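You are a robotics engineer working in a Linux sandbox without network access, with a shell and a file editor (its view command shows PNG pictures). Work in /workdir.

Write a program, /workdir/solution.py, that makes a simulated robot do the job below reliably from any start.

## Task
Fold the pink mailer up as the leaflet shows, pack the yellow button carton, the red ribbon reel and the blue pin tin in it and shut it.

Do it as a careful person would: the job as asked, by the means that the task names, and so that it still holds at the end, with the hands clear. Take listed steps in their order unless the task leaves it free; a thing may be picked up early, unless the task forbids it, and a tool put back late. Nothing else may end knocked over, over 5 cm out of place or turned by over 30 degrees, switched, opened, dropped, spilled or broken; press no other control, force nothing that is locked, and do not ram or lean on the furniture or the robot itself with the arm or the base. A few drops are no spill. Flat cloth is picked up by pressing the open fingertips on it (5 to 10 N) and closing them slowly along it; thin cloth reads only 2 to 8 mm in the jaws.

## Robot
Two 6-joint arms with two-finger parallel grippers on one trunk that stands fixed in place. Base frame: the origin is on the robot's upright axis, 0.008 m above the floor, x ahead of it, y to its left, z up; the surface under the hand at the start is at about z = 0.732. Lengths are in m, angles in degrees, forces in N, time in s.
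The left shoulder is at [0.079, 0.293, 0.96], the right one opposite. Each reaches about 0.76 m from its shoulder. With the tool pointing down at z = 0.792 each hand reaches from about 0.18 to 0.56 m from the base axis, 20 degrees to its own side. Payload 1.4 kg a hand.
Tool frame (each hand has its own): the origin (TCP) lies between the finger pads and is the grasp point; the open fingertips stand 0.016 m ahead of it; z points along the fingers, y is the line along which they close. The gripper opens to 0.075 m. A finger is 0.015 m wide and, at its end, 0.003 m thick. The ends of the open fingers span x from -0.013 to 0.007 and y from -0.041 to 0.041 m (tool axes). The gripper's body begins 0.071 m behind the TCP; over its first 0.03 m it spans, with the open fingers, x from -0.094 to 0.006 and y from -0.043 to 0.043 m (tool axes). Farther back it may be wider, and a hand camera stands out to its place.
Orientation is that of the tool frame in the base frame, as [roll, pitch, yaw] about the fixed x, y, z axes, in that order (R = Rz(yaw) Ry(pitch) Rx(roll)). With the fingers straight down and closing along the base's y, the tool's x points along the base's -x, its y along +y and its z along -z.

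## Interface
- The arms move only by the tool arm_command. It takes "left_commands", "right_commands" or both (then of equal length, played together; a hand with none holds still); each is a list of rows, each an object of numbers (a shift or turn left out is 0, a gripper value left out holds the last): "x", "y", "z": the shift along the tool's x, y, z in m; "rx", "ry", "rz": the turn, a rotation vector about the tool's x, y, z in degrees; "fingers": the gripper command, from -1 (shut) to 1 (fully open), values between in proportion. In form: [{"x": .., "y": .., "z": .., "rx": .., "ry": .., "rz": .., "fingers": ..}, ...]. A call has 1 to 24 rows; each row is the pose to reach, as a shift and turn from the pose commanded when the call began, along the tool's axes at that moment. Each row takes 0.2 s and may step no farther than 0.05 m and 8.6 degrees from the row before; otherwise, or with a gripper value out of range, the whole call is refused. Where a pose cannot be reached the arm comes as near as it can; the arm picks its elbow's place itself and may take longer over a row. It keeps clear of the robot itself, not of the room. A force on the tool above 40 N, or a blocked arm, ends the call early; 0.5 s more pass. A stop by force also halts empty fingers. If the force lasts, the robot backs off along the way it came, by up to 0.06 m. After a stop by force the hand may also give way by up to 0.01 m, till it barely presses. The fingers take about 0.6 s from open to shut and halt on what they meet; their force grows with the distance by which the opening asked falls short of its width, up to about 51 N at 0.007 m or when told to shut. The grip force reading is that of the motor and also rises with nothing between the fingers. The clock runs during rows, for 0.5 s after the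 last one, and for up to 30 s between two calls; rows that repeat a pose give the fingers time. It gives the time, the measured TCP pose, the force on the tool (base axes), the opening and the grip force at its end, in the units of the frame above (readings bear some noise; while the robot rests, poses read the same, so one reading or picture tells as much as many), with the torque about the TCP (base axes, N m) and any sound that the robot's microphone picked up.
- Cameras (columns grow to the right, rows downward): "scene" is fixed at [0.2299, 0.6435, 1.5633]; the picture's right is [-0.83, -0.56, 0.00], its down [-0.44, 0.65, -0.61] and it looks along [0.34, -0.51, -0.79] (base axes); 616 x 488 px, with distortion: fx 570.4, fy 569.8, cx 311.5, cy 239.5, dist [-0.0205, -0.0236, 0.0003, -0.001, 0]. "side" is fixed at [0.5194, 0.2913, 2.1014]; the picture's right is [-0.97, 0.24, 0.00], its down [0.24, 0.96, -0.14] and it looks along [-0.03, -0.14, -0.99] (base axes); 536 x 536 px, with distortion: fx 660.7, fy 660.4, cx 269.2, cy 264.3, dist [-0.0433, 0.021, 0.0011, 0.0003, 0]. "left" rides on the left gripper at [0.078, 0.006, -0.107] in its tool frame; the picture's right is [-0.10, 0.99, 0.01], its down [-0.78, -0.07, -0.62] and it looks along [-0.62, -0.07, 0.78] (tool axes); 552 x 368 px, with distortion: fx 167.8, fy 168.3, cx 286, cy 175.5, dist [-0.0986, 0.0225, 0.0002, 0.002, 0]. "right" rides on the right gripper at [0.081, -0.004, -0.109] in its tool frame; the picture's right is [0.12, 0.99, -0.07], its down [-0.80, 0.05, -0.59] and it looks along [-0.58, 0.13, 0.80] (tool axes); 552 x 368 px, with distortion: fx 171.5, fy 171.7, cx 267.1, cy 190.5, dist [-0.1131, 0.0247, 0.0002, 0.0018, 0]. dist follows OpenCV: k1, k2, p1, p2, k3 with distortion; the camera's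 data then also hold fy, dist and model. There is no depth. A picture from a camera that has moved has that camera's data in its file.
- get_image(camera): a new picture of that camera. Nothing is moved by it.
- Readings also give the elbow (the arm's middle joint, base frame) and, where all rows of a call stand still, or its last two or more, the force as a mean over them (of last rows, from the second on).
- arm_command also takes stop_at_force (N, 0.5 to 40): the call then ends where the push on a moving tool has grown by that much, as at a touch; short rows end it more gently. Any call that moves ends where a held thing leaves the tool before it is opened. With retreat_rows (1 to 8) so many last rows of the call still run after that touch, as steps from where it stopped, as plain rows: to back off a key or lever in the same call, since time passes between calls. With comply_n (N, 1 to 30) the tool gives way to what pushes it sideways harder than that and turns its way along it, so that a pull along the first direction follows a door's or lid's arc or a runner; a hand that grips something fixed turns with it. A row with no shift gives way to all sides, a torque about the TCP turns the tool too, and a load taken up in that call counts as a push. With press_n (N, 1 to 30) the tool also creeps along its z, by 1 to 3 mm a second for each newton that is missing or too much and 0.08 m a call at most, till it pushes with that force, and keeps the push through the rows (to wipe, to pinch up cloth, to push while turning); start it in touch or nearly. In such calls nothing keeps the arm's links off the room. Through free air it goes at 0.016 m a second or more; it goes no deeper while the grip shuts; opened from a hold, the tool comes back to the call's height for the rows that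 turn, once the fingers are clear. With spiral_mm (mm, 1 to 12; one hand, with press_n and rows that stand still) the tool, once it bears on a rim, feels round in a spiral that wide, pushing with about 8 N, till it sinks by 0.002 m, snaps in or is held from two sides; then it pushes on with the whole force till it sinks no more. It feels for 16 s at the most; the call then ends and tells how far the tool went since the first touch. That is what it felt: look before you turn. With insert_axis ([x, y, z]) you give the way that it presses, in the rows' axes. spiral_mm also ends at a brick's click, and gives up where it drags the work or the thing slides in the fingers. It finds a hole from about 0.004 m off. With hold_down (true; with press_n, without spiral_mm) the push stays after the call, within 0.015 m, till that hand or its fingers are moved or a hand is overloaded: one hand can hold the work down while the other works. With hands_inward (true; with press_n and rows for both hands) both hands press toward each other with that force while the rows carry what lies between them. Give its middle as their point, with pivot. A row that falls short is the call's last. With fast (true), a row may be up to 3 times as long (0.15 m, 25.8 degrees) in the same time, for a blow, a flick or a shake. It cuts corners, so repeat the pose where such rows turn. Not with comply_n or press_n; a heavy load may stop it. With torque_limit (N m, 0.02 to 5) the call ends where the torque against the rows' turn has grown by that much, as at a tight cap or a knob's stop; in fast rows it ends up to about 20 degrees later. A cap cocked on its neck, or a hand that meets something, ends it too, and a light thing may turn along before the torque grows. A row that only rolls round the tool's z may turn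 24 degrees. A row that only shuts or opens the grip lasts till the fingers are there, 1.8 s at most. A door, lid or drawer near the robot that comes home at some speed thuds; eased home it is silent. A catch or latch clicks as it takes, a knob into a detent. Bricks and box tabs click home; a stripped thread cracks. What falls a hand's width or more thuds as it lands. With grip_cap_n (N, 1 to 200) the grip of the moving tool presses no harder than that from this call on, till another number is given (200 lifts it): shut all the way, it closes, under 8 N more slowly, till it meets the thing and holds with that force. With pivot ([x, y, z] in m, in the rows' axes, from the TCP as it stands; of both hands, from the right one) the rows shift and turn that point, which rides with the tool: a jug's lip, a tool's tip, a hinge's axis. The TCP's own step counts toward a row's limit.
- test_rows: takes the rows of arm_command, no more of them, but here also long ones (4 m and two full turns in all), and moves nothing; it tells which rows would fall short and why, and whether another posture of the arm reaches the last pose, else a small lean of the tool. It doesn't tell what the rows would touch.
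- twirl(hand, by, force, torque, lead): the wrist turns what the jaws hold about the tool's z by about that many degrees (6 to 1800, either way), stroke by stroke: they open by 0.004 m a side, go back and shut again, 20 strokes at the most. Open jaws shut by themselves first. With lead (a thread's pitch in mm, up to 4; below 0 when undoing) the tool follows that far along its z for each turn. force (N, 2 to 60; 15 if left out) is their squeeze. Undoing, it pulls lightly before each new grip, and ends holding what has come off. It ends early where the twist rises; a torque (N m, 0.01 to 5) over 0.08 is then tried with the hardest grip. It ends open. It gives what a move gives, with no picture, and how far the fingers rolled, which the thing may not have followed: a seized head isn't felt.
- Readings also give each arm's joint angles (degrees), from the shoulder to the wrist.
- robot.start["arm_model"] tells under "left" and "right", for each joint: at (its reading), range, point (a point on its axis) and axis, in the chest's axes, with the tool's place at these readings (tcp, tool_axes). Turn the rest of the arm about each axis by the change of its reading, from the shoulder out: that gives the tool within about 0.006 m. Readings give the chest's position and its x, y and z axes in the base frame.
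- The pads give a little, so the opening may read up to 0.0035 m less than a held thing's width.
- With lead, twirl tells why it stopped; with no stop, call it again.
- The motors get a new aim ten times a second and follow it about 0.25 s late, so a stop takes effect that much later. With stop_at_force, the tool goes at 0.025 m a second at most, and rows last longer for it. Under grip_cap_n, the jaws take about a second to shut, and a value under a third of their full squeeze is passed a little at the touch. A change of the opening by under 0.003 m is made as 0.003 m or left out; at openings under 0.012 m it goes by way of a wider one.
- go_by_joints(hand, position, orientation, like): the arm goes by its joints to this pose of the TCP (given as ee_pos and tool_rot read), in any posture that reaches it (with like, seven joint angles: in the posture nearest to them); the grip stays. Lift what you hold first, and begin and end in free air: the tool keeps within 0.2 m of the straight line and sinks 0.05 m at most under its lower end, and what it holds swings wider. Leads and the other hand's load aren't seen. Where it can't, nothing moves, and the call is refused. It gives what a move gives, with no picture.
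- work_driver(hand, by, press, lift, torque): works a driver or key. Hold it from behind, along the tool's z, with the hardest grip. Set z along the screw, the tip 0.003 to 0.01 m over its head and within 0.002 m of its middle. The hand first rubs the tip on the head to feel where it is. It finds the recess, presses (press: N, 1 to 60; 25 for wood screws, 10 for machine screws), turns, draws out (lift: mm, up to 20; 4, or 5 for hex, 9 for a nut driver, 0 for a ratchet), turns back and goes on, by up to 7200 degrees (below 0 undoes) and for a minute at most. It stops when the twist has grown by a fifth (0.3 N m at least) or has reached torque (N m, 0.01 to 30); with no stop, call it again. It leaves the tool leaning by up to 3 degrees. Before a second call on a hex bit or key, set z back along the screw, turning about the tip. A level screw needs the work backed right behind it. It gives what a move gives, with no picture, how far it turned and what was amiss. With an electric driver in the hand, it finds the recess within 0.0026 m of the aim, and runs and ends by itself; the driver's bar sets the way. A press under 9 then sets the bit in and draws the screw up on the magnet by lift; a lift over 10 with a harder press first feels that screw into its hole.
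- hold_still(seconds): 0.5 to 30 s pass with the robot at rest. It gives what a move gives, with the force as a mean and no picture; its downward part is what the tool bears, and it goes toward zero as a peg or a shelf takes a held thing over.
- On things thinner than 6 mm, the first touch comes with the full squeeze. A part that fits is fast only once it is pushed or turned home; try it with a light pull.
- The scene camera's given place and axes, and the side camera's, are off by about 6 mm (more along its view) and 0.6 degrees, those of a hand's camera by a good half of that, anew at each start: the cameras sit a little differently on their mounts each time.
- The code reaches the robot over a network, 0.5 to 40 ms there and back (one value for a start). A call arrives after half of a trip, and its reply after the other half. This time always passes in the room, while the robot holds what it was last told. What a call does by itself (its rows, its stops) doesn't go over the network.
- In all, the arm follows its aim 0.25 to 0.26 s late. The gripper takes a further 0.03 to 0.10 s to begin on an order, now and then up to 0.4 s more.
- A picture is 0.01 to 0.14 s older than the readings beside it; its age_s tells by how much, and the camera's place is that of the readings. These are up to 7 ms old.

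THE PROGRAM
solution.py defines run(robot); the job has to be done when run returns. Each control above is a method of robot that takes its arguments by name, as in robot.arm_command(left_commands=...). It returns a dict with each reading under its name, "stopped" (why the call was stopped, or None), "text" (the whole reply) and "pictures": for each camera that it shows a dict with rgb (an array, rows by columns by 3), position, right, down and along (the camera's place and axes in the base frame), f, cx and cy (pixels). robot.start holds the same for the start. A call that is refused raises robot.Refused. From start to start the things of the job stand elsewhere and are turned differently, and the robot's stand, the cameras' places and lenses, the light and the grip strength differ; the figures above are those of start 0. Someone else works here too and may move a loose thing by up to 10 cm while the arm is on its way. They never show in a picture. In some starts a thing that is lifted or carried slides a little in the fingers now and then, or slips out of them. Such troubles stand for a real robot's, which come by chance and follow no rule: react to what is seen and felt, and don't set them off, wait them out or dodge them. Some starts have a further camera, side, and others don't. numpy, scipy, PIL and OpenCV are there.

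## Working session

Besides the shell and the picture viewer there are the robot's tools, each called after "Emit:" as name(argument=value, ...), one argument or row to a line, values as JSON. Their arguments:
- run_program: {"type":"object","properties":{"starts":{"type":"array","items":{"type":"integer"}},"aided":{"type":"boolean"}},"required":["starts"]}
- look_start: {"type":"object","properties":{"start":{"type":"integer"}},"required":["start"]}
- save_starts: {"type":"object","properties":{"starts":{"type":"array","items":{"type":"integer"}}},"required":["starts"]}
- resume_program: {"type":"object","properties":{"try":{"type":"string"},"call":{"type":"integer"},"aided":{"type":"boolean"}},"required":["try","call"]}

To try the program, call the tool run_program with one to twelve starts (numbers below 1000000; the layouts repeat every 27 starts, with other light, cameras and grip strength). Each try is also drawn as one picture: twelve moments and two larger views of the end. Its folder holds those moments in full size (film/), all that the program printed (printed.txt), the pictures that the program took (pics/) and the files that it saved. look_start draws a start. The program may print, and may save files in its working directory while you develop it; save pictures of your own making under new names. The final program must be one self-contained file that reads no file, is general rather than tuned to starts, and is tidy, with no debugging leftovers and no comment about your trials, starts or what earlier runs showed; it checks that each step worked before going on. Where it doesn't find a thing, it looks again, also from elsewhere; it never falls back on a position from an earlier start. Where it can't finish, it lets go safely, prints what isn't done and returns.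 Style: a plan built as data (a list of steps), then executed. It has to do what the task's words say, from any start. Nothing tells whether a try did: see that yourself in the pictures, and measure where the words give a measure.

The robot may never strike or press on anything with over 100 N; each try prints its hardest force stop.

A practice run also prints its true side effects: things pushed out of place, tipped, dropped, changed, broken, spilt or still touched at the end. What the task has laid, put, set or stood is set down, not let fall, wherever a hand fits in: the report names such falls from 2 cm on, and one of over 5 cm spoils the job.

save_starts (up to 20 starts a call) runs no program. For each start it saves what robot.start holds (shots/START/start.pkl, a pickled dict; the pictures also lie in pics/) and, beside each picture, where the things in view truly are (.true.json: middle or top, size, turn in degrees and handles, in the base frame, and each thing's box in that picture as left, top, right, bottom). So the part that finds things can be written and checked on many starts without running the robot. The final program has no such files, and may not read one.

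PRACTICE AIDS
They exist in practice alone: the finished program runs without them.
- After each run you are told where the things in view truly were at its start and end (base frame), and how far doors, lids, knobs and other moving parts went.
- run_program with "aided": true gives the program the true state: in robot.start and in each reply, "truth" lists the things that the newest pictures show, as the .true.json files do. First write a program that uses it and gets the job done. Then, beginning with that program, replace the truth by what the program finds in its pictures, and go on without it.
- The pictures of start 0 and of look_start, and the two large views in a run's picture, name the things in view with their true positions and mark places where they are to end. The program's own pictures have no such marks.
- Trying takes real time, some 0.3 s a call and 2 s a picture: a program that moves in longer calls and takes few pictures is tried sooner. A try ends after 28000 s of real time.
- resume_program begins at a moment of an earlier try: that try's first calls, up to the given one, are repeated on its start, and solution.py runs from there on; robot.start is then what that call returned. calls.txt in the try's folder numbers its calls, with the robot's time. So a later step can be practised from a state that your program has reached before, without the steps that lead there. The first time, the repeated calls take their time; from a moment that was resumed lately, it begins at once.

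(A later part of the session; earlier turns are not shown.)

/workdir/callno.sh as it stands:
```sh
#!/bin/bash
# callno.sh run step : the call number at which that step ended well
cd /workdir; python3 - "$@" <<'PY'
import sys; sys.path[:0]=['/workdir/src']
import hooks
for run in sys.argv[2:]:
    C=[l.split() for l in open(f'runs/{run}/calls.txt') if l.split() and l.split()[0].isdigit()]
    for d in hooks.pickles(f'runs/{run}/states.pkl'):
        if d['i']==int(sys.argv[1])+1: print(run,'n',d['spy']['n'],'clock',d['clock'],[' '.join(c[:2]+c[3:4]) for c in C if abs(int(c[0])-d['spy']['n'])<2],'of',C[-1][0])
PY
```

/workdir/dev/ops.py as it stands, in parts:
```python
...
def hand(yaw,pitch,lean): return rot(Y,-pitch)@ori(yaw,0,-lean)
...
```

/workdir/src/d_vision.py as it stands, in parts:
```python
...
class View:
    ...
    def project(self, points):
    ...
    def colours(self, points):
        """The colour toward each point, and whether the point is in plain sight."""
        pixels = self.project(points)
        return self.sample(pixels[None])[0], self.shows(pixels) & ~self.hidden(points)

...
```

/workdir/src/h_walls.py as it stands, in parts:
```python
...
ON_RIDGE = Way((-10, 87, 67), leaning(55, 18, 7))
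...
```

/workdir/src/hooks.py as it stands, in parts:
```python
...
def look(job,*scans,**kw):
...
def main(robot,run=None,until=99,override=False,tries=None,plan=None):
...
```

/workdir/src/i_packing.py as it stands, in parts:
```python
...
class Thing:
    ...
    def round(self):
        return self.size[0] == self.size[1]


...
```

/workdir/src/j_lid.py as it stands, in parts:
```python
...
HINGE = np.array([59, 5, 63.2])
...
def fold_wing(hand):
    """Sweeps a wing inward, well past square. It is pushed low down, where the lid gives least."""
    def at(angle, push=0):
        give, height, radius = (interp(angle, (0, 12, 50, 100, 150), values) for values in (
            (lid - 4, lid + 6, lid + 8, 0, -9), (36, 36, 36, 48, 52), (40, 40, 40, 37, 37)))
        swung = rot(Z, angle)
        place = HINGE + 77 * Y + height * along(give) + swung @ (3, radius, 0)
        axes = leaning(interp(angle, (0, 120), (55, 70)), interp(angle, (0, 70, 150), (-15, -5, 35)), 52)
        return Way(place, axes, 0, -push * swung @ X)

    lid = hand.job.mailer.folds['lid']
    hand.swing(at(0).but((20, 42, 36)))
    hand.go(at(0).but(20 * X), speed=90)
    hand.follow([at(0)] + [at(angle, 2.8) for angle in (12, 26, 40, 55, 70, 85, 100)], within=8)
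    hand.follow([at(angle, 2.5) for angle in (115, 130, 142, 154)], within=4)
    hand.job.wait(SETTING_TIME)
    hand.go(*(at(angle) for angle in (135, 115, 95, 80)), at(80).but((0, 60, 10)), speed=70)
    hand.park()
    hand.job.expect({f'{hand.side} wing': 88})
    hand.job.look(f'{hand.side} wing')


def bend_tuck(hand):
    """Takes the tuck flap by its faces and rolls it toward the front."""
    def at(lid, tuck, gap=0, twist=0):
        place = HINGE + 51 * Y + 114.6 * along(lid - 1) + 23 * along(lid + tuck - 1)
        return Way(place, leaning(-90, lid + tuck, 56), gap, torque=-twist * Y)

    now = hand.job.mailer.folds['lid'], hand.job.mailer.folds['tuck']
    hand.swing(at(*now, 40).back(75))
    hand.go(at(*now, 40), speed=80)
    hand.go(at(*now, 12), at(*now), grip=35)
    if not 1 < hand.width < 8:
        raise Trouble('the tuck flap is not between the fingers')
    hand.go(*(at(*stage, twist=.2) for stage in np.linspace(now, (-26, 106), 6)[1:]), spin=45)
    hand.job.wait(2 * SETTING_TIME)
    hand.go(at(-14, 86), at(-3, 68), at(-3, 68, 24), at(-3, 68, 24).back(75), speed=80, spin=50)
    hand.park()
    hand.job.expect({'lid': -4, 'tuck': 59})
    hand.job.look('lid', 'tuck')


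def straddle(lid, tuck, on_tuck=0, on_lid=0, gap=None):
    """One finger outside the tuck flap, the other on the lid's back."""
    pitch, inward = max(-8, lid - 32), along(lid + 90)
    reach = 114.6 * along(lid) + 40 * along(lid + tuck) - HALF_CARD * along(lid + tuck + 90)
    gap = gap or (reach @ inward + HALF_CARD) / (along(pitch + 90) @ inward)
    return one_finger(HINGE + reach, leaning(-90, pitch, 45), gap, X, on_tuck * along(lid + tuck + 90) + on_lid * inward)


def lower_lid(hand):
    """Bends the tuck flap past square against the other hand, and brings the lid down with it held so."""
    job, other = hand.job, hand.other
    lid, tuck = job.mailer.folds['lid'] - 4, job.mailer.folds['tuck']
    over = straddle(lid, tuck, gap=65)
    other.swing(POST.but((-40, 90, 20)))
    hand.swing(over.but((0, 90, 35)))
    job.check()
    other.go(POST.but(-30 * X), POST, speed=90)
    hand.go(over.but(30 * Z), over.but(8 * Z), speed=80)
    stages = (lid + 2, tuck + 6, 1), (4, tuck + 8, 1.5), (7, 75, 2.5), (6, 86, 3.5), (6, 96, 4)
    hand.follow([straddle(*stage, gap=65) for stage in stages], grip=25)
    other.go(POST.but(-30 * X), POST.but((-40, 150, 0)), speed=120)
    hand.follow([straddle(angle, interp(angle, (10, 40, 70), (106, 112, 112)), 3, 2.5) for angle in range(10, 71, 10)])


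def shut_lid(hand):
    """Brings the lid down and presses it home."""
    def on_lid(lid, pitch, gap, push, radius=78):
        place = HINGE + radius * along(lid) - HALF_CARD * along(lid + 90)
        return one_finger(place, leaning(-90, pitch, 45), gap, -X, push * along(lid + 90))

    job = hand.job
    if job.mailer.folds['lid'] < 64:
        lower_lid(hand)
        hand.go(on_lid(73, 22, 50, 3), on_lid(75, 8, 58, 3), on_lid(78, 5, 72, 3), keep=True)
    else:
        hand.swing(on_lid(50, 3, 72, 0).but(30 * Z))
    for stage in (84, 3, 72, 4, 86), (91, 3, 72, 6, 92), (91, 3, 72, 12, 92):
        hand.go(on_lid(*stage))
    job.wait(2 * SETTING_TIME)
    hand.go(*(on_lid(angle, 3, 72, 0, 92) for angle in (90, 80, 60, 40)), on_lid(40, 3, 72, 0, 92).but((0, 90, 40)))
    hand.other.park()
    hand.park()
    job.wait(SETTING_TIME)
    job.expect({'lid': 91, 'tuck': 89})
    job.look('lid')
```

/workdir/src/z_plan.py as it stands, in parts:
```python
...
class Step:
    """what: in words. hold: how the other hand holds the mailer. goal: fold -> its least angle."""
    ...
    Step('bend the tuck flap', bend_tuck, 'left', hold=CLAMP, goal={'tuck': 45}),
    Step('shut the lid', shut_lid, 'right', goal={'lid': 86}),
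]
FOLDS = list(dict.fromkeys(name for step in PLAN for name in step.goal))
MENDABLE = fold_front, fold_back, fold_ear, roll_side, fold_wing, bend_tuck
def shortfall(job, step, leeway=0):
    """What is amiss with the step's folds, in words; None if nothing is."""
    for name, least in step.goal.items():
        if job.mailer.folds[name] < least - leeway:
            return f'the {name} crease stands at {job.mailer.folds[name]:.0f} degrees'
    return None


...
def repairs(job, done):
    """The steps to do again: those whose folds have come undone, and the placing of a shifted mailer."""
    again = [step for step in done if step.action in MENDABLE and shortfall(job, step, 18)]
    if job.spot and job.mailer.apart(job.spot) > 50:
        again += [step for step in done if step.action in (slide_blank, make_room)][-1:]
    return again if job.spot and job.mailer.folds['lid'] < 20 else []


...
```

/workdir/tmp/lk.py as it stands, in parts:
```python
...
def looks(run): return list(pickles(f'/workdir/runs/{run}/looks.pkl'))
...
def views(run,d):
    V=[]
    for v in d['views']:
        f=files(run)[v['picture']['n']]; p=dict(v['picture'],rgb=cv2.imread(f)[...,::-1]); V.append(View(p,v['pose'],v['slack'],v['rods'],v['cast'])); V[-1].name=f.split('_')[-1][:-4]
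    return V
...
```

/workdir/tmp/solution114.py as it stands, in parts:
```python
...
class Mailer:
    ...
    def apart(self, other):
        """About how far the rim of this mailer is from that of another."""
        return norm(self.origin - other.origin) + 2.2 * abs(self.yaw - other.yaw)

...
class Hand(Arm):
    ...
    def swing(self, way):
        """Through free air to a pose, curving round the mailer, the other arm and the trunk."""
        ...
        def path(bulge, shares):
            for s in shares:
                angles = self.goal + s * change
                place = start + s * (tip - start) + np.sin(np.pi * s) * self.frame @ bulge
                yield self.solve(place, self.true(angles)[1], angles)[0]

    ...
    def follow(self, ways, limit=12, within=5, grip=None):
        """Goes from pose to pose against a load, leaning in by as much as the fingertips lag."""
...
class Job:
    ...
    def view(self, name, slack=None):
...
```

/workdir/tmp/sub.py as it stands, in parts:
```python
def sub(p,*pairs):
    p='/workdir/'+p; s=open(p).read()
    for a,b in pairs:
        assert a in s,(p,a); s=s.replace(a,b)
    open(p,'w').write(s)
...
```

```bash
cd /workdir && cat src/i_packing.py; python3 - <<'E'
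import sys,glob; sys.path[:0]=['/workdir/tmp']
from lk import *
for d in sorted(glob.glob('runs/11[14]_*')+glob.glob('runs/109_*')):
    r=d.split('/')[-1]
    try: L=list(looks(r))
    except Exception as e: continue
    l=L[-1]
    print(r,[round(x['after'].folds['lid']) for x in L[-5:] if x['after'].folds['lid']>50],end='; ')
E
```

```text
from h_walls import *


# ---------------------------------------------------------------- the things to pack

THICKNESS, BOARD = 16, 9
HOVER = 85      # the height at which a held thing clears the walls
ASIDE = 225     # the v at which the hand clears the lid
LOOK_IN = Way((-15, -45, 110), leaning(-90, 8, 10))


@dataclass(eq=False)
class Thing:
    """tint: how much a colour is its own. berth: u, v, and the hand's pitch and lean there."""
    name: str
    size: tuple
    tint: callable
    berth: tuple

    @property
    def round(self):
        return self.size[0] == self.size[1]


THINGS = [
    Thing('yellow button carton', (75, 49), lambda red, blue: ramp(-blue - 2 * abs(red - .03), .08, .35),
          (2, 52, 34, -10)),
    Thing('red ribbon reel', (46, 46), lambda red, blue: ramp(red + np.minimum(blue, 0), .35, .6),
          (24, -51, 39, 10)),
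    Thing('blue pin tin', (46, 46), lambda red, blue: ramp(np.minimum(2.5 * blue, blue - red), .08, .35),
          (-14, -10, 26, 0))]


@dataclass
class Sighting:
    """How well a thing's outline fits, and where in the room its top is."""
    thing: Thing
    score: float
    top: np.ndarray
    yaw: float

    def balls(self):
        ring = np.array([rot(Z, angle) @ X for angle in range(0, 360, 15)])
        if not self.thing.round:
            ring /= 1.2 * abs(ring).max(1)[:, None]
        ring = ring * (*np.divide(self.thing.size, 2) - 4, 0) @ rot(Z, self.yaw).T
        return np.c_[self.top - 7 * Z + np.r_[ring, ring[::3] / 2], np.full(32, 8)]


def match(mailer, thing, views, middle, cell, count, scales, yaws):
    """Where the thing's outline fits its colour best, on a grid round the middle."""
    def grid(count):
        return cell * np.moveaxis(np.mgrid[-count:count + 1, -count:count + 1, :1][..., 0], 0, -1)

    points, total, weight = (middle + grid(count)).reshape(-1, 3), 0, .03
    for view in views:
        colour, plain = view.colours(points)
        plain &= mailer.first_hit(view.eye, points, 1) < 0
        sharp = plain * (view.picture['f'] / norm(points - view.eye, axis=1)) ** 2
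        total, weight = total + sharp * thing.tint(colour[:, 0], colour[:, 1]), weight + sharp
    chart = cv2.morphologyEx((total / weight).reshape(2 * count + 1, -1), cv2.MORPH_CLOSE,
                             cv2.getStructuringElement(cv2.MORPH_ELLIPSE, (12 // cell | 1,) * 2))
    found = []
    for size, yaw in product(np.outer(scales, thing.size), [0] if thing.round else yaws):
        near = (grid(54 // cell) @ rot(Z, yaw))[..., :2]
        beyond = norm(near, axis=-1) - size[0] / 2 if thing.round else (abs(near) - size / 2).max(-1)
        inside = ramp(beyond, cell / 2, -cell / 2)
        rim, around = inside * (beyond > -10), (1 - inside) * (beyond < 7)
        scores = cv2.filter2D(chart, -1, rim / rim.sum() - around / around.sum(), borderType=cv2.BORDER_CONSTANT)
        found.append(Sighting(thing, scores.max(), points[scores.argmax()], yaw))
    return max(found, key=lambda sighting: sighting.score)


def spot(job, thing, views):
    """Finds a thing on the table, on the board or in the mailer; None if it is not to be seen."""
    found = []
    for height in job.mailer.origin[2] + THICKNESS + np.array([0, BOARD - HALF_CARD]):
        rough = match(job.mailer, thing, views, (470, -70, height), 4, 89, [1], range(0, 180, 15))
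        found.append(match(job.mailer, thing, views, rough.top, 1, 60, (.9, .97, 1.04, 1.11),
                           rough.yaw + np.arange(-12, 13, 3)))
    low, high = found
    on_board = job.table.at(job.table.to_things, high.top) < 0 or high.score > low.score + .03
    best = high if on_board and not job.mailer.holds(low.top) else low
    return best if best.score > .33 else None


def take_stock(job):
    views = job.look()
    return {thing: seen for thing in THINGS if (seen := spot(job, thing, views))}


def seek(hand, thing):
    """Looks for the things, from elsewhere too till this one is seen."""
    for lookout in None, PARK.but((60, 90, 0), gap=75), LOOK_IN, PARK.but((-20, 160, 20)):
        if lookout:
            hand.swing(lookout)
        if thing in (stock := take_stock(hand.job)):
            return stock
    raise Trouble(f'the {thing.name} is not in sight')


def gripping(bottom, heading, pitch, lean, gap):
    """Jaws on both sides of a thing, with the fingers' lowest corner just above what it lies on."""
    axes = rot(Z, heading) @ leaning(0, pitch, lean)
    corner = max(-7 * axes[2, 0], 13 * axes[2, 0]) + 15 * abs(axes[2, 1])
    return Way(bottom + 3 * axes[:, 2] * (1, 1, 0) + (2 + corner) * Z, axes, gap)


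def plan_grasp(hand, stock, thing):
    """The best grip that the arm can come down to without touching anything else; None if there is none."""
    job, seen = hand.job, stock[thing]
    bottom = (seen.top - THICKNESS * Z - job.frame.origin) @ hand.frame
    tall = np.vstack([TRUNK + (0, 0, 0, 18), job.mailer.balls() + (0, 0, 0, 3 if job.mailer.holds(seen.top) else 12)])
    balls = np.vstack([tall] + [other.balls() for other in stock.values() if other is not seen])
    along = (hand.sign * (seen.yaw - job.frame.yaw)) % 180
    headings, leans = (range(-120, 61, 15), [0]) if thing.round else ((along, along - 180), (0, -8, 8))
    options = []
    for heading, pitch, lean in product(headings, range(-10, 55, 8), leans):
        centred = gripping(bottom, heading, pitch, lean, 72)
        angles, miss = hand.posture(centred)
        above = [hand.solve(*hand.in_room(centred.but(height * Z)), angles) for height in (30, 60, HOVER)]
        if max(miss, above[-1][1]) > 1 or min(clearance(hand.rods(q, 72), tall) for q, _ in above) < 0:
            continue
        for offset, gap in (0, 72), (-6, 72), (6, 72), (0, 60):
            grasp = centred.but(offset * centred.axes[:, 1] * (1, 1, 0), gap=gap)
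            room = clearance(hand.rods(hand.solve(*hand.in_room(grasp), angles)[0], gap), balls)
            cost = (abs(pitch - thing.berth[2] + 2) + 2 * abs(lean) + 3 * abs(offset) + 4 * max(0, 8 - room)
                    + abs(angles[5]) / 10 + 40 * miss - 3 * gap)
            if room > -3:
                options.append((cost, grasp))
    return min(options, key=lambda option: option[0], default=(0, None))[1]


def aside(way):
    """A pose behind the lid moved outward, the farther the more the hand is turned, till it can pass."""
    u, v, _ = way.place
    return way.but((u > 59) * max(0, ASIDE + 90 * abs(way.axes[0, 1]) - v) * Y)


def approach(hand, way):
    if norm(hand.here().place - way.place) > 60:
        hand.swing(aside(way))
    hand.swing(way)


def nudge(hand, stock, thing, berth):
    """Drags and turns a thing that cannot be gripped where it lies, with the fingertips on its top."""
    seen = stock[thing]
    top = (seen.top - hand.job.frame.origin) @ hand.frame

    def frees(by, shift):
        moved = replace(seen, top=seen.top + .7 * hand.frame @ shift, yaw=seen.yaw + .8 * hand.sign * by)
        return plan_grasp(hand, {**stock, thing: moved}, thing)

    if hand.job.mailer.holds(seen.top):
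        start = Way(top + 3 * Z, leaning(0, 31 + top[0] / 3, -top[1] / 5), 16)
        by, shift, push = 0, (berth - top) * (1, 1, 0), 1.5
    else:
        moves = product([0] if thing.round else (0, 25, -25, 55, -55), 14 * np.array([0 * X, X, -X, Y, -Y]))
        by, shift = next((move for move in moves if frees(*move)), (0, 25 * unit(((0, ASIDE, 0) - top) * (1, 1, 0))))
        start, push = reaching(hand, top).but(gap=30).turned(-by / 2 * Z, top), 6
    approach(hand, start.but(70 * Z))
    hand.go(start.but(15 * Z))
    hand.creep(start)
    hand.follow([start.turned(s * by * Z, top).but(s * shift - 2 * Z, force=push * (unit(s * shift) / 3 - Z))
                 for s in (0, .35, .7, 1)], limit=15, within=4)
    hand.go(hand.here().but(2 * Z), hand.here().but(70 * Z))


def pack(hand, thing, leeway):
    """Takes a thing from wherever it lies and sets it down in the mailer, so near to its berth."""
    job, (u, v, pitch, lean) = hand.job, thing.berth
    berth = np.array([u, v, 0])

    def settled():
        middle, rim = ((points - job.frame.origin) @ hand.frame
                       for points in (stock[thing].top, stock[thing].balls()[:, :3]))
        under_lid = (rim[:, 0] < -44) | (rim[:, 0] < 15) & (abs(rim[:, 1]) > 74)
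        return norm((middle - berth)[:2]) < leeway and job.mailer.holds(stock[thing].top) and not under_lid.any()

    def carry(*ways):
        hand.go(*ways, speed=90, spin=45)
        if hand.width < width - 12:
            job.fallen.add(thing)
            raise Trouble(f'the {thing.name} has slipped out of the fingers')

    stock, fallen = seek(hand, thing), thing in job.fallen
    job.fallen.discard(thing)
    for _ in range(4):
        grasp = plan_grasp(hand, stock, thing) if fallen or not settled() else None
        if settled() and not grasp:
            hand.park()
            return None
        if not grasp:
            nudge(hand, stock, thing, berth)
            return f'the {thing.name} had to be moved first'
        if norm(hand.here().place - grasp.place - HOVER * Z) < 20:
            break
        approach(hand, grasp.but(HOVER * Z))
        stock = seek(hand, thing)
    hand.go(grasp.but(HOVER * Z), grasp.but(24 * Z), speed=90, spin=50)
    hand.creep(grasp)
    if hand.lag > 9:
        raise Trouble(f'the fingers do not get down beside the {thing.name}')
    held = grasp.but(gap=0)
    hand.go(held, held, keep=True, grip=9)
    width = hand.width
    if not 33 < width < 62:
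        raise Trouble(f'the {thing.name} is not between the fingers')
    down = gripping(np.clip(berth, width / 2 - 75, 75 - width / 2), 0, pitch, lean, 0)
    lifted = held.but(HOVER * Z)
    route = [lifted, aside(lifted), Way((-20, aside(lifted).place[1], 100), down.axes),
             down.but((-10, -v / 3, HOVER))]
    behind = [hand.in_room(held)]
    try:
        for way in route:
            carry(way)
            behind.insert(0, hand.in_room(way))
        job.look()
        carry(route[-1], down.but((0, -v / 3, 42)), down.but(38 * Z))
        hand.creep(down.but(19 * Z))
        hand.go(down, keep=True, speed=30)
    except Trouble:
        if thing not in job.fallen:
            carry(*(hand.from_room(*pose) for pose in behind))
        raise
    free = down.but(gap=width + 9)
    hand.go(free, free, keep=True)
    hand.go(free.but(30 * Z), free.but((-10, 0, 95), gap=20), speed=80, grip=45)
    hand.swing(LOOK_IN)
    stock = seek(hand, thing)
    hand.park()
    return None if settled() else f'the {thing.name} is not where it belongs'
109_start13 [85]; 109_start14 []; 109_start15 []; 109_start18 []; 109_start19 []; 109_start2 []; 109_start21 []; 109_start23 [85]; 109_start26 [85]; 109_start5 []; 109_start8 []; 109_start9 [85]; 111_start18 [102]; 111_start19 [96]; 111_start2 []; 111_start28 [103]; 111_start33 [101]; 111_start35 []; 111_start38 [99]; 111_start41 [94]; 111_start42 [96]; 111_start48 []; 111_start5 [99]; 111_start52 []; 114_start27 [85, 85, 85, 85, 88]; 114_start30 [90]; 114_start31 [99]; 114_start34 [103]; 114_start37 [59, 59, 60, 59, 60]; 114_start39 [84, 84, 84, 84, 101]; 114_start43 [102]; 114_start44 [98]; 114_start47 [95]; 114_start49 [100]; 114_start50 [101]; 114_start51 [101]; 
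```

```bash
cd /workdir && sed -n '/^def fit/,$p' src/d_vision.py; cat tmp/lk.py; python3 - <<'E'
import sys,glob; sys.path[:0]=['/workdir/tmp']
from lk import *
ims=[]
for run,n in (('114_start27',1307),('114_start27',1353),('114_start30',9999),('114_start39',1266),('114_start39',1310),('111_start41',9999)):
    d=min(looks(run),key=lambda d:abs(d['n']-n))
    for v in views(run,d):
        if v.name in HANDS:
            im=v.picture['rgb'][...,::-1]
            x,y=(v.project(d['after'].origin+(0,0,40))-(80,80)).astype(int); y=max(y,0)
            ims.append(cv2.resize(im[y:y+160,x:x+160],(340,340),interpolation=cv2.INTER_CUBIC))
cv2.imwrite('tmp/a.png',np.vstack([np.hstack(ims[i:i+4]) for i in range(0,len(ims),4)]))
E
```

```text
def fit(mailer, views, slack, reaches):
    """Lays the model's edges on those in the views, and moves the cameras within their slack.

    slack: how far x, y, yaw and each fold may be off. Gives the mailer, the share of its outline
    that is borne out, and how firmly the pictures fix the last camera's pose.
    """
    slack = np.r_[slack, np.repeat([view.slack for view in views], 3)]
    moved = np.zeros(len(slack))
    for view in views:
        view.axes, view.eye = view.pose
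    for reach in reaches:
        found = []
        for view in views:
            edges = Edges(view, mailer)
            pixels = int(np.ceil(max(2, reach * np.median(np.r_[edges.scale, .5]))))
            offset, clear = edges.search(pixels)
            weight = clear * edges.weight * np.where(edges.outline, 1, .4 * (reach <= 4))
            found.append((edges, edges.pixel + offset[:, None] * edges.normal, clear, weight, pixels))
        for _ in range(2):
            firm, pull, borne, whole = np.zeros((len(slack),) * 2), np.zeros(len(slack)), 0, 20
            for i, (edges, seen, clear, weight, pixels) in enumerate(found):
                miss, slope = edge_slopes(mailer, edges, seen)
                rows = np.zeros((len(miss), len(slack)))
                own = slope.shape[1] - 6
                rows[:, np.r_[:own, own + 6 * i:own + 6 * i + 6]] = slope
                weight = .5 * weight / (1 + (miss / (.4 + pixels / 5)) ** 2)
                firm, pull = firm + rows.T * weight @ rows, pull + rows.T @ (weight * miss)
                borne += (edges.weight * edges.outline) @ ((abs(miss) < 2) & (clear > .3))
                whole += edges.weight @ edges.outline
            step = np.linalg.solve(firm * np.outer(slack, slack) + np.eye(len(slack)), pull * slack - moved)
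            moved, step = moved + step, step * slack
            folds = {name: angle + more for (name, angle), more in zip(mailer.folds.items(), step[3:])}
            mailer = Mailer(mailer.origin + (*step[:2], 0), mailer.yaw + step[2], folds)
            for view, change in zip(views, step[own:].reshape(-1, 6)):
                view.axes, view.eye = rotation(change[:3]) @ view.axes, view.eye + change[3:]
    return mailer, borne / whole, firm[-6:, -6:]


def edge_slopes(mailer, edges, seen):
    """How far each edge is from where it is seen, and how it moves with the mailer and the camera."""
    view, (turns, shifts) = edges.view, mailer.frames()
    point = mailer.place(edges.panel, edges.flat)
    pixel = view.project(point)
    slope = np.stack([dot(view.project(point + .1 * e) - pixel, edges.normal) * 10 for e in (X, Y, Z)], 1)
    slope *= view.shows(pixel)[:, None]

    def about(pivot):
        return np.radians(cross(point - pivot, slope))

    folds = [about(turns[i] @ pivot + shifts[i]) @ turns[i] @ axis * BLANK.carries[i, edges.panel]
             for i, (_, pivot, axis) in enumerate(BLANK.creases, 1)]
    return dot(seen - pixel, edges.normal), np.column_stack(
        [slope[:, :2], about(mailer.origin)[:, 2], *folds, -about(view.eye), -slope])


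def angles_to_try(fold):
    """A fold that is in doubt with those that go with it, and the sets of angles that they may have."""
    side, _, kind = fold.rpartition(' ')
    if kind == 'outer':
        return side_folds(side), [*product((0, 25, 50), (0, 45), (0, 65)), ROLLED]
    angles = {'ear': range(0, 100, 7), 'wing': (0, 15, 30, 45, 60, 90), 'lid': range(-16, 93, 4),
              'tuck': range(0, 91, 10)}.get(kind, range(0, 100, 3))
    return [fold], product(angles)


def scan_fold(mailer, views, fold):
    """The mailer with that fold at another angle, if the views clearly bear that out better."""
    names, choices = angles_to_try(fold)
    trials = [mailer] + [mailer.folded(dict(zip(names, angles))) for angles in choices]
    moving = BLANK.carries[BLANK.names.index(fold)][BLANK.panel]
    swept = np.vstack([trial.place(BLANK.panel[moving][::4], BLANK.point[moving][::4]) for trial in trials])
    scores = sum(support(view, trials, swept) for view in views)
    return trials[scores.argmax()] if scores.max() > scores[0] + 40 else mailer


def support(view, trials, swept):
    """How well each trial's pink area and inner edges agree with the view, around some points."""
    rays = swept - view.eye
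    ahead = unit(rays.mean(0))
    plane = np.linalg.svd(ahead[None])[2][1:]
    flat = rays @ plane.T / np.maximum(rays @ ahead, 30)[:, None]
    cell = max(1.2 / view.picture['f'], np.sqrt(np.ptp(flat, axis=0).prod() / 5000))
    grid = np.stack(np.meshgrid(*(np.arange(c.min(), c.max() + 3 * cell, cell) - cell for c in flat.T)), -1)
    points = (view.eye + norm(rays.mean(0)) * (ahead + grid @ plane)).reshape(-1, 3)
    colour, plain = (part.reshape(grid.shape[:2] + part.shape[1:]) for part in view.colours(points))
    pink, square = pinkness(colour, (-.07, 0)), np.ones((3, 3))
    unprinted = cv2.morphologyEx(colour @ (-.6, 0, 1), cv2.MORPH_CLOSE, square, iterations=2)
    step = cv2.morphologyEx(unprinted, cv2.MORPH_GRADIENT, square)
    other = (1 - pink) * (1 - greyness(colour))
    area = plain * (pink - other - .2 * (1 - pink))
    edge = plain * cv2.erode(1 - other, square) * 2 * (ramp(step, .02, .07) - .4)
    drawn = np.float32([trial.first_hit(view.eye, points).reshape(pink.shape) for trial in trials])
    area *= cv2.dilate(drawn.min(0), square, iterations=2) < 0
    return np.array([area[panels >= 0].sum() + edge[cv2.morphologyEx(panels, cv2.MORPH_GRADIENT, square) > 0].sum()
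                     for panels in drawn])


def scan_place(mailer, views, reach, swing):
    """The mailer shifted and turned to where it covers the most pink."""
    panel = BLANK.panel[::7]
    shape = replace(mailer, origin=0 * Z, yaw=0).place(panel, (BLANK.point - 5 * BLANK.normal)[::7])
    steps = np.arange(-reach, reach + 1, 12)
    origins = mailer.origin + np.array(list(product(steps, steps, [0])))
    best = []
    for yaw in mailer.yaw + np.arange(-swing, swing + 1, 6):
        points = origins[:, None] + shape @ rot(Z, yaw).T
        score = 0
        for view in views:
            pixels = view.project(points)
            colour = view.sample(pixels)
            cover = np.maximum(pinkness(colour), .6 * greyness(colour))
            score = score + np.where(view.shows(pixels), cover, .6).sum(1)
        best.append((score.max(), yaw, origins[score.argmax()]))
    _, yaw, origin = max(best, key=lambda trial: trial[0])
    return replace(mailer, origin=origin, yaw=yaw)
"""offline looks: L=looks(run); views(run,d); draw"""
import sys,pickle,glob,time; sys.path[:0]=['/workdir/src','/workdir/tmp']
from hooks import *
def looks(run): return list(pickles(f'/workdir/runs/{run}/looks.pkl'))
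_F={}
def files(run):
    if run not in _F: _F[run]=sorted((f for f in glob.glob(f'/workdir/runs/{run}/pics/*.png') if not f.split('/')[-1].startswith('000_')),key=lambda f:int(f.split('/')[-1].split('_')[0]))
    if 'resumed' in open(f'/workdir/runs/{run}/log.txt').readline(): return _F[run][1:]
    return _F[run]
def views(run,d):
    V=[]
    for v in d['views']:
        f=files(run)[v['picture']['n']]; p=dict(v['picture'],rgb=cv2.imread(f)[...,::-1]); V.append(View(p,v['pose'],v['slack'],v['rods'],v['cast'])); V[-1].name=f.split('_')[-1][:-4]
    return V
def draw(view,m,size=460,zoom=2):
    im=cv2.resize(view.picture['rgb'][...,::-1],None,fx=zoom,fy=zoom,interpolation=cv2.INTER_CUBIC); e=Edges(view,m); o,c=e.search(2)
    for q,s,k in zip(e.pixel,e.outline,c): cv2.circle(im,(int(q[0]*zoom+1),int(q[1]*zoom+1)),1,((255,0,0) if s else (0,160,0)) if k>.3 else (0,255,255),-1)
    x,y=np.clip(view.project(m.origin+30*Z)*zoom-size/2,0,np.array(im.shape[1::-1])-size).astype(int)
    return im[y:y+size,x:x+size]
if __name__=='__main__':
    run=sys.argv[1]; L=looks(run); ims=[]
    for n in sys.argv[2:]:
        d=min(L,key=lambda d:abs(d['n']-int(n))); ims.append(np.hstack([draw(v,d['true'] or d['after'],400,1.5) for v in views(run,d)]))
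    cv2.imwrite('/workdir/tmp/a.png',np.vstack(ims))
```

View /workdir/tmp/a.png

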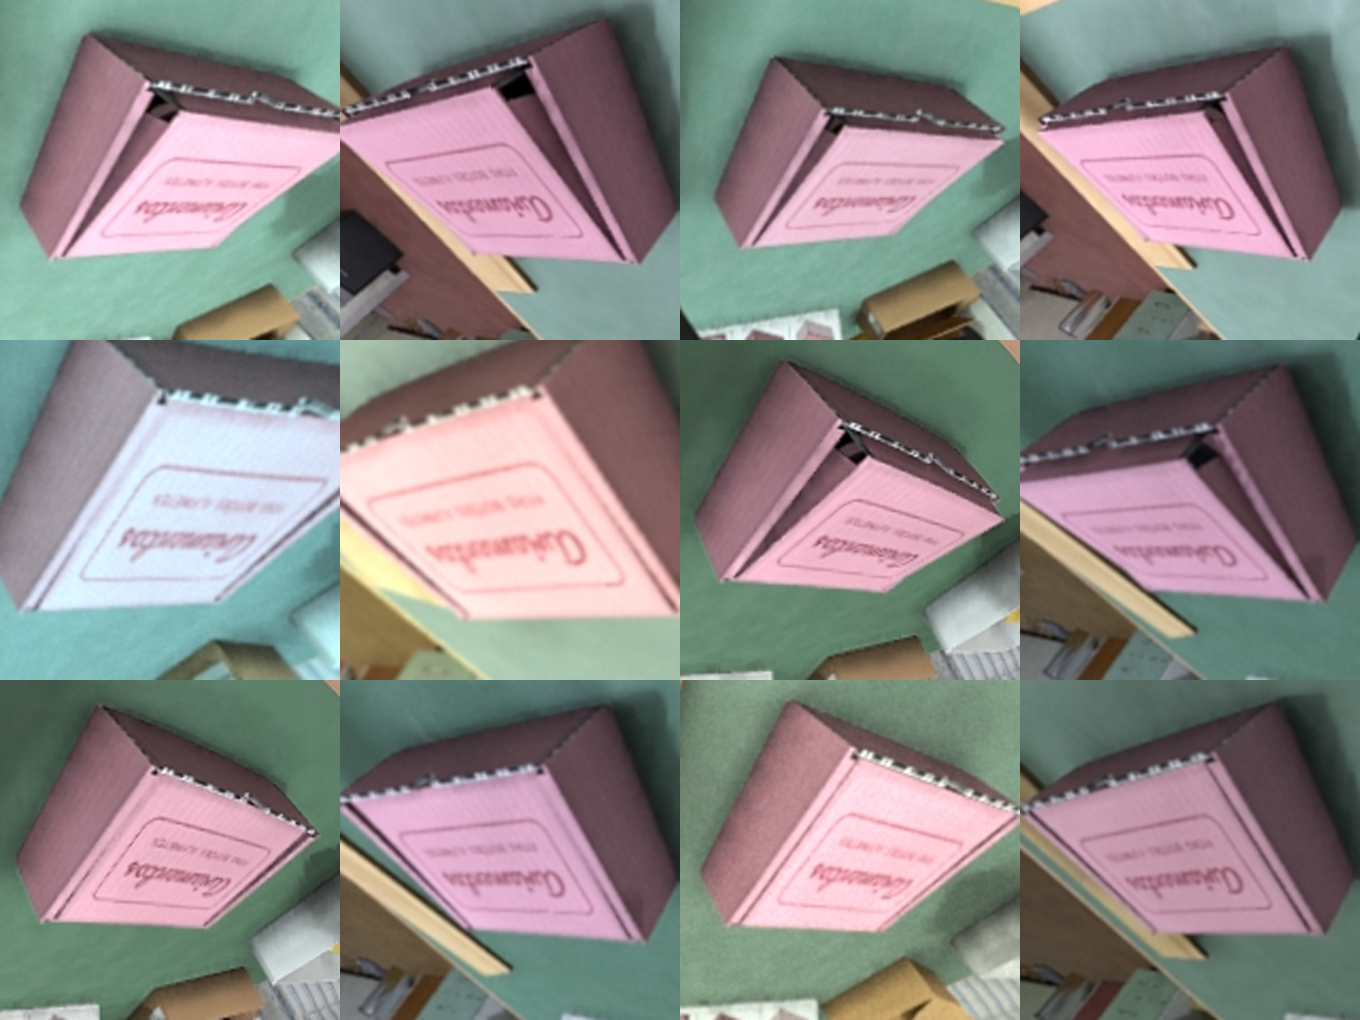

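```bash
cd /workdir && sed -n '/^class View/,/^class Edges/p' src/d_vision.py; cat > tmp/gape.py <<'E'
import sys,glob; sys.path[:0]=['/workdir/tmp']
from lk import *
def gape(mailer, view):
    side = np.sign((view.eye - mailer.origin) @ rot(Z, mailer.yaw) @ Y)
    strip = np.array(list(product(range(-45, -14, 5), side * np.arange(60, 90), [64.7])))
    colour, plain = view.colours(mailer.origin + strip @ rot(Z, mailer.yaw).T)
    light = colour[:, 2]
    return 30 * np.mean(plain & (light < np.percentile(light, 90) - .35))
for d in sorted(glob.glob('runs/11[14]_*')+glob.glob('runs/109_*')):
    r=d.split('/')[-1]
    try: L=list(looks(r))
    except Exception as e: continue
    for x in L[-5:]:
        if x['after'].folds['lid']>70:
            print(r,round(x['after'].folds['lid']),round(x['after'].folds['back']),[(v.name,round(gape(x['after'],v),1)) for v in views(r,x) if v.name in HANDS])
E
python3 tmp/gape.py
```

```text
class View:
    """One picture, with the camera's pose and the rods of the arms that may be in its way.

    Colours are kept as log red/green, log blue/green and a little of the log brightness.
    slack is how far the pose may be off (degrees, millimetres).
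    """

    def __init__(self, picture, pose, slack, rods, cast=0):
        self.picture, self.pose, self.slack, self.rods, self.cast = picture, pose, slack, rods, cast
        self.axes, self.eye = pose
        red, green, blue = cv2.split(np.log(
            cv2.GaussianBlur(np.float32(picture['rgb']), (0, 0), .6) + 8))
        self.colour = np.float32(np.dstack([red - green, blue - green, .35 * red]) - cast)

    def project(self, points):
        lens = self.picture
        k1, k2, p1, p2, k3 = lens.get('dist', [0] * 5)
        x, y, depth = np.moveaxis((points - self.eye) @ self.axes, -1, 0)
        x, y = x / np.maximum(depth, 1), y / np.maximum(depth, 1)
        r = np.minimum(x * x + y * y, 9)
        gain = 1 + r * (k1 + r * (k2 + r * k3))
        column = lens['f'] * (x * gain + 2 * p1 * x * y + p2 * (r + 2 * x * x))
        row = lens.get('fy', lens['f']) * (y * gain + p1 * (r + 2 * y * y) + 2 * p2 * x * y)
        sound = (depth > 10) & (r < 9) & (1 + r * (3 * k1 + 5 * k2 * r) > .2)
        return np.where(sound[..., None], np.stack([column, row], -1) + (lens['cx'], lens['cy']), -999)

    def shows(self, pixels):
        return ((pixels > 4) & (pixels < np.array(self.colour.shape[1::-1]) - 5)).all(-1)

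    def sample(self, pixels):
        if not pixels.size:
            return np.zeros(pixels.shape[:-1] + (3,))
        return cv2.remap(self.colour, np.float32(pixels), None, cv2.INTER_LINEAR,
                         borderMode=cv2.BORDER_REPLICATE)

    def colours(self, points):
        """The colour toward each point, and whether the point is in plain sight."""
        pixels = self.project(points)
        return self.sample(pixels[None])[0], self.shows(pixels) & ~self.hidden(points)

    def hidden(self, points):
        """Which points lie behind an arm, or close beside it."""
        start, end, radius = self.rods[:, :3], self.rods[:, 3:6], self.rods[:, 6] + 6
        rays = (points - self.eye)[:, None]
        along = unit(rays)
        offset, span = start - self.eye, end - start
        flat = span - dot(span, along)[..., None] * along
        nearest = offset + np.clip(-dot(offset, flat) / (dot(flat, flat) + 1e-9), 0, 1)[..., None] * span
        depth = np.clip(dot(nearest, along), 0, norm(rays, axis=-1))
        return (norm(nearest - depth[..., None] * along, axis=-1) < radius).any(1)


class Edges:
109_start13 85 93 [('right', np.float64(0.0)), ('left', np.float64(0.0))]
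109_start23 85 93 [('right', np.float64(0.0)), ('left', np.float64(0.0))]
109_start26 85 94 [('right', np.float64(0.0)), ('left', np.float64(0.0))]
109_start9 85 94 [('right', np.float64(0.0)), ('left', np.float64(0.0))]
111_start18 102 88 [('right', np.float64(0.0)), ('left', np.float64(0.0))]
111_start19 96 88 [('right', np.float64(0.0)), ('left', np.float64(0.0))]
111_start28 103 88 [('right', np.float64(0.0)), ('left', np.float64(0.0))]
111_start33 101 88 [('right', np.float64(0.0)), ('left', np.float64(0.0))]
111_start38 99 88 [('right', np.float64(0.0)), ('left', np.float64(0.0))]
111_start41 94 88 [('right', np.float64(0.0)), ('left', np.float64(0.0))]
111_start42 96 88 [('right', np.float64(0.0)), ('left', np.float64(0.0))]
111_start5 99 88 [('right', np.float64(0.0)), ('left', np.float64(0.0))]
114_start27 85 88 [('right', np.float64(1.3)), ('left', np.float64(1.1))]
114_start27 85 88 [('right', np.float64(1.3)), ('left', np.float64(1.0))]
114_start27 85 88 [('right', np.float64(1.9)), ('left', np.float64(2.4))]
114_start27 85 88 [('right', np.float64(2.0)), ('left', np.float64(2.7))]
114_start27 88 88 [('right', np.float64(0.9)), ('left', np.float64(3.3))]
114_start30 90 88 [('right', np.float64(0.0)), ('left', np.float64(0.0))]
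114_start31 99 88 [('right', np.float64(0.0)), ('left', np.float64(0.0))]
114_start34 103 88 [('right', np.float64(0.0)), ('left', np.float64(0.0))]
114_start39 84 88 [('right', np.float64(0.3)), ('left', np.float64(2.0))]
114_start39 84 88 [('right', np.float64(0.3)), ('left', np.float64(2.0))]
114_start39 84 88 [('right', np.float64(0.6)), ('left', np.float64(2.0))]
114_start39 84 88 [('right', np.float64(0.6)), ('left', np.float64(2.0))]
114_start39 101 88 [('right', np.float64(0.0)), ('left', np.float64(0.0))]
114_start43 102 88 [('right', np.float64(0.0)), ('left', np.float64(0.0))]
114_start44 98 88 [('right', np.float64(0.0)), ('left', np.float64(0.0))]
114_start47 95 88 [('right', np.float64(0.0)), ('left', np.float64(0.0))]
114_start49 100 88 [('right', np.float64(0.0)), ('left', np.float64(0.0))]
114_start50 101 88 [('right', np.float64(0.0)), ('left', np.float64(0.0))]
114_start51 101 88 [('right', np.float64(0.0)), ('left', np.float64(0.0))]
```

```bash
cd /workdir && sed -i 's/ - .35))/ - .15))/; s/(v.name,round(gape(x\[.after.\],v),1))/int(gape(x["after"],v))/; s/v.name in HANDS\])/v.name in HANDS],end="; ")/; s/print(r,round(x\[.after.\].folds\[.lid.\]),round(x\[.after.\].folds\[.back.\]),/print(r[9:],/' tmp/gape.py && python3 tmp/gape.py; sed -n '/^class Mailer/,$p' src/c_mailer.py; sed -n '/^def hold/,/^def [a-z_]*(/p;/^CLAMP/p' src/g_survey.py src/h_walls.py
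```

```text
13 [0, 0]; 23 [0, 0]; 26 [0, 0]; 9 [0, 0]; 18 [0, 0]; 19 [0, 0]; 28 [0, 0]; 33 [0, 0]; 38 [0, 0]; 41 [0, 0]; 42 [0, 0]; 5 [0, 0]; 27 [17, 21]; 27 [18, 21]; 27 [17, 21]; 27 [17, 21]; 27 [13, 13]; 30 [0, 0]; 31 [0, 0]; 34 [0, 0]; 39 [16, 18]; 39 [16, 18]; 39 [18, 19]; 39 [18, 20]; 39 [0, 0]; 43 [0, 0]; 44 [0, 0]; 47 [0, 0]; 49 [0, 0]; 50 [0, 0]; 51 [0, 0]; class Mailer:
    """Where the mailer is, and how far each crease is folded."""
    origin: np.ndarray
    yaw: float
    folds: dict = field(default_factory=lambda: dict.fromkeys(BLANK.names[1:], 0.))

    def folded(self, folds):
        return replace(self, folds={**self.folds, **folds})

    def frames(self):
        """For each panel, the turn and the shift that take it from the flat blank to the room."""
        turns, shifts = [rot(Z, self.yaw)], [self.origin]
        for (parent, point, axis), angle in zip(BLANK.creases, self.folds.values()):
            turns.append(turns[parent] @ rot(axis, angle))
            shifts.append(shifts[parent] + (turns[parent] - turns[-1]) @ point)
        return np.array(turns), np.array(shifts)

    def place(self, panels, points):
        turns, shifts = self.frames()
        return dot(turns[panels], points[:, None]) + shifts[panels]

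    def apart(self, other):
        """About how far the rim of this mailer is from that of another."""
        return norm(self.origin - other.origin) + 2.2 * abs(self.yaw - other.yaw)

    def holds(self, point):
        return (abs((point - self.origin) @ rot(Z, self.yaw)) < (59, 90, 63)).all()

    def balls(self):
        points = np.vstack([BLANK.inside, (BLANK.point - 2 * BLANK.normal)[BLANK.cut][::3]])
        panels = np.r_[BLANK.panel_at(BLANK.inside), BLANK.panel[BLANK.cut][::3]]
        return np.c_[self.place(panels, points), np.full(len(points), 2)]

    def first_hit(self, eye, points, limit=np.inf):
        """The panel seen from the eye toward each point (limit 1: before it); -1 where there is none."""
        turns, shifts = self.frames()
        start = (eye - shifts)[:, None] @ turns
        rays = (points - eye) @ turns
        reach = (HALF_CARD * np.sign(start[..., 2]) - start[..., 2]) / (rays[..., 2] + 1e-9)
        hit = BLANK.panel_at(start + reach[..., None] * rays) == np.arange(len(turns))[:, None]
        hit &= (reach > 0) & (reach < limit)
        return np.where(hit.any(0), np.where(hit, reach, np.inf).argmin(0), -1)
CLAMP = Way((-59, 38, 30), leaning(-90, 0, 43))
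def hold(hand, way):
    """Holds the mailer down with the fingertips, or by its front wall; with None, lets go of it."""
    if way is ON_FLAP and hand.job.mailer.folds[f'{hand.side} outer'] > 80:
        way = ON_RIDGE
    if hand.holding is way:
        return
    if hand.holding:
        hand.let_go()
        hand.job.look()
    if way in (ON_BASE, ON_FLAP, ON_BACK, ON_RIDGE):
        hand.swing(way.back(70))
        hand.job.check()
        hand.go(way.back(15), speed=120)
        hand.press(way, 20)
    elif way:
        around = way.but((-6, 0, 0), gap=50)
        hand.swing(around.back(50).but(40 * Z))
        hand.job.check()
        hand.go(around, speed=80)
        hand.go(way.but(gap=12), way, grip=25)
        if not 1 < hand.width < 8:
            raise Trouble('the front wall is not between the fingers')
        hand.press(way, 12)
        hand.job.expect({'front': 90})
    if way:
        hand.holding = way
        hand.job.check(25)


def make_room(hand, needs):
```

```bash
cd /workdir && sed -n '/^def main/,$p' src/hooks.py; ./callno.sh 23 114_start27 114_start37; ./callno.sh 26 114_start37;  ./callno.sh 18 114_start27; grep -n "^ *127[5-9] \|^ *128[0-3] " runs/114_start37/calls.txt | cut -c1-80
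```

```text
def main(robot,run=None,until=99,override=False,tries=None,plan=None):
    global OVERRIDE; OVERRIDE=override
    job,i=begin(robot,run); t=time.time()
    try:
        for i,step in list(enumerate(PLAN))[i:until] if plan is None else enumerate(plan,i):
            if tries: step.tries=min(step.tries,tries if step.tries<6 else 8)
            if Zp.carry_out(job,step,PLAN[:i]): log('GAVE UP'); break
            save(job,i+1)
    except Exception: log('CRASH',traceback.format_exc()[-700:])
    log('end real %.0f cpu %.0f'%(time.time()-t,time.process_time())); return job
114_start27 n 1054 clock 799.6 ['1053 803.9 get_image', '1054 803.9 get_image', '1055 808.4 test_rows'] of 1353
114_start37 n 1023 clock 762.9 ['1022 768.0 get_image', '1023 768.1 get_image', '1024 773.2 test_rows'] of 1506
114_start37 n 1170 clock 877.8 ['1169 877.9 get_image', '1170 877.9 get_image', '1171 879.0 test_rows'] of 1506
114_start27 n 878 clock 640.0 ['877 640.1 get_image', '878 640.1 get_image', '879 640.3 test_rows'] of 1353
1275:1275 954.7 s get_image
1276:1276 954.7 s get_image
1277:1277 954.7 s get_image
1278:1278 954.7 s get_image
1279:1279 955.5 s get_image
1280:1280 955.5 s get_image
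1281:1281 955.6 s get_image
1282:1282 955.6 s get_image
1283:1283 957.8 s test_rows
```

```bash
cd /workdir && grep -n "^ON_" src/*.py; python3 - <<'E'
import sys; sys.path[:0]=['tmp']
from sub import *
sub('src/i_packing.py',("(2, 52, 34, -10)","(2, 48, 34, -10)"),("abs(rim[:, 1]) > 74","abs(rim[:, 1]) > 72"))
sub('src/j_lid.py',
("for angle in (115, 130, 142, 154)]","for angle in (115, 130, 142, 151)]"),
("np.linspace(now, (-26, 106), 6)[1:]), spin=45)","np.linspace(now, (-26 - now[0] / 2, 106), 8)[1:]), spin=45)"),
('''"""Takes the tuck flap by its faces and rolls it toward the front."""''','''"""Takes the tuck flap by its faces and rolls it toward the front, leaving the lid upright."""'''),
('''    hand.follow([straddle(angle, interp(angle, (10, 40, 70), (106, 112, 112)), 3, 2.5) for angle in range(10, 71, 10)])
''','''    hand.follow([straddle(angle, interp(angle, (10, 50), (106, 115)), 3, 2.5) for angle in range(10, 71, 10)],
                within=8)


def tucked(mailer):
    return mailer.folds['lid'] + mailer.folds['tuck'] > 150


def gape(mailer, view):
    """How wide a band of shade shows between the lid and the nearer side wall."""
    side = np.sign((view.eye - mailer.origin) @ rot(Z, mailer.yaw) @ Y)
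    strip = np.array(list(product(range(-45, -14, 5), side * np.arange(60, 90), [HINGE[2] + HALF_CARD])))
    colour, plain = view.colours(mailer.origin + strip @ rot(Z, mailer.yaw).T)
    return 30 * np.mean(plain & (colour[:, 2] < np.percentile(colour[:, 2], 90) - .15))
'''),
('''    if job.mailer.folds['lid'] < 64:
        lower_lid(hand)
        hand.go(on_lid(73, 22, 50, 3), on_lid(75, 8, 58, 3), on_lid(78, 5, 72, 3), keep=True)
    else:
        hand.swing(on_lid(50, 3, 72, 0).but(30 * Z))
''','''    if tucked(job.mailer):
        hand.swing(on_lid(50, 3, 72, 0).but(30 * Z))
    else:
        lower_lid(hand)
        hand.go(on_lid(73, 22, 50, 3), on_lid(75, 8, 58, 3), on_lid(78, 5, 72, 3), keep=True)
'''),
('''    job.look('lid')
''','''    close_views = [view for name, view in zip(job.poses, job.look('lid', 'tuck')) if name in HANDS]
    return 'the lid gapes' if min(gape(job.mailer, view) for view in close_views) > 3 else None
'''))
sub('src/z_plan.py',
("goal={'lid': 86}),\n]\n","goal={'lid': 82}, tries=6),\n]\nREOPEN = Step('open the lid again', bend_tuck, 'left', hold=ON_RIDGE, goal={'tuck': 45})\n"),
('''    again = [step for step in done if step.action in MENDABLE and shortfall(job, step, 18)]
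    if job.spot and job.mailer.apart(job.spot) > 50:
        again += [step for step in done if step.action in (slide_blank, make_room)][-1:]
    return again if job.spot and job.mailer.folds['lid'] < 20 else []
''','''    if not done or not job.spot or tucked(job.mailer):
        return []
    if job.mailer.folds['lid'] > 20:
        return [REOPEN] * (done[-1].action is bend_tuck)
    again = [step for step in done if step.action in MENDABLE and shortfall(job, step, 18)]
    if job.mailer.apart(job.spot) > 50:
        again += [step for step in done if step.action in (slide_blank, make_room)][-1:]
    return again
'''))
E
cat > solution.py <<'E'
import sys; sys.path[:0]=['/workdir/src']
import hooks, j_lid
def run(robot):
    if robot.start['clock']>700:
        good=j_lid.straddle; low=j_lid.lower_lid
        def bad(hand):
            j_lid.straddle=lambda lid,tuck,*a,**k: good(lid,min(tuck,80),*a,**k)
            j_lid.lower_lid=low
            try: low(hand)
            finally: j_lid.straddle=good
        j_lid.lower_lid=bad
    hooks.main(robot,'114',tries=3)
E
```

```text
src/h_walls.py:6:ON_BASE = Way((30, 15, 1), leaning(0, 0, 35))
src/h_walls.py:7:ON_FLAP = Way((0, 128, 1), leaning(0, 10, 38))
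src/h_walls.py:8:ON_BACK = Way((100, 50, 1), leaning(-90, 10, 38))
src/h_walls.py:9:ON_RIDGE = Way((-10, 87, 67), leaning(55, 18, 7))
```

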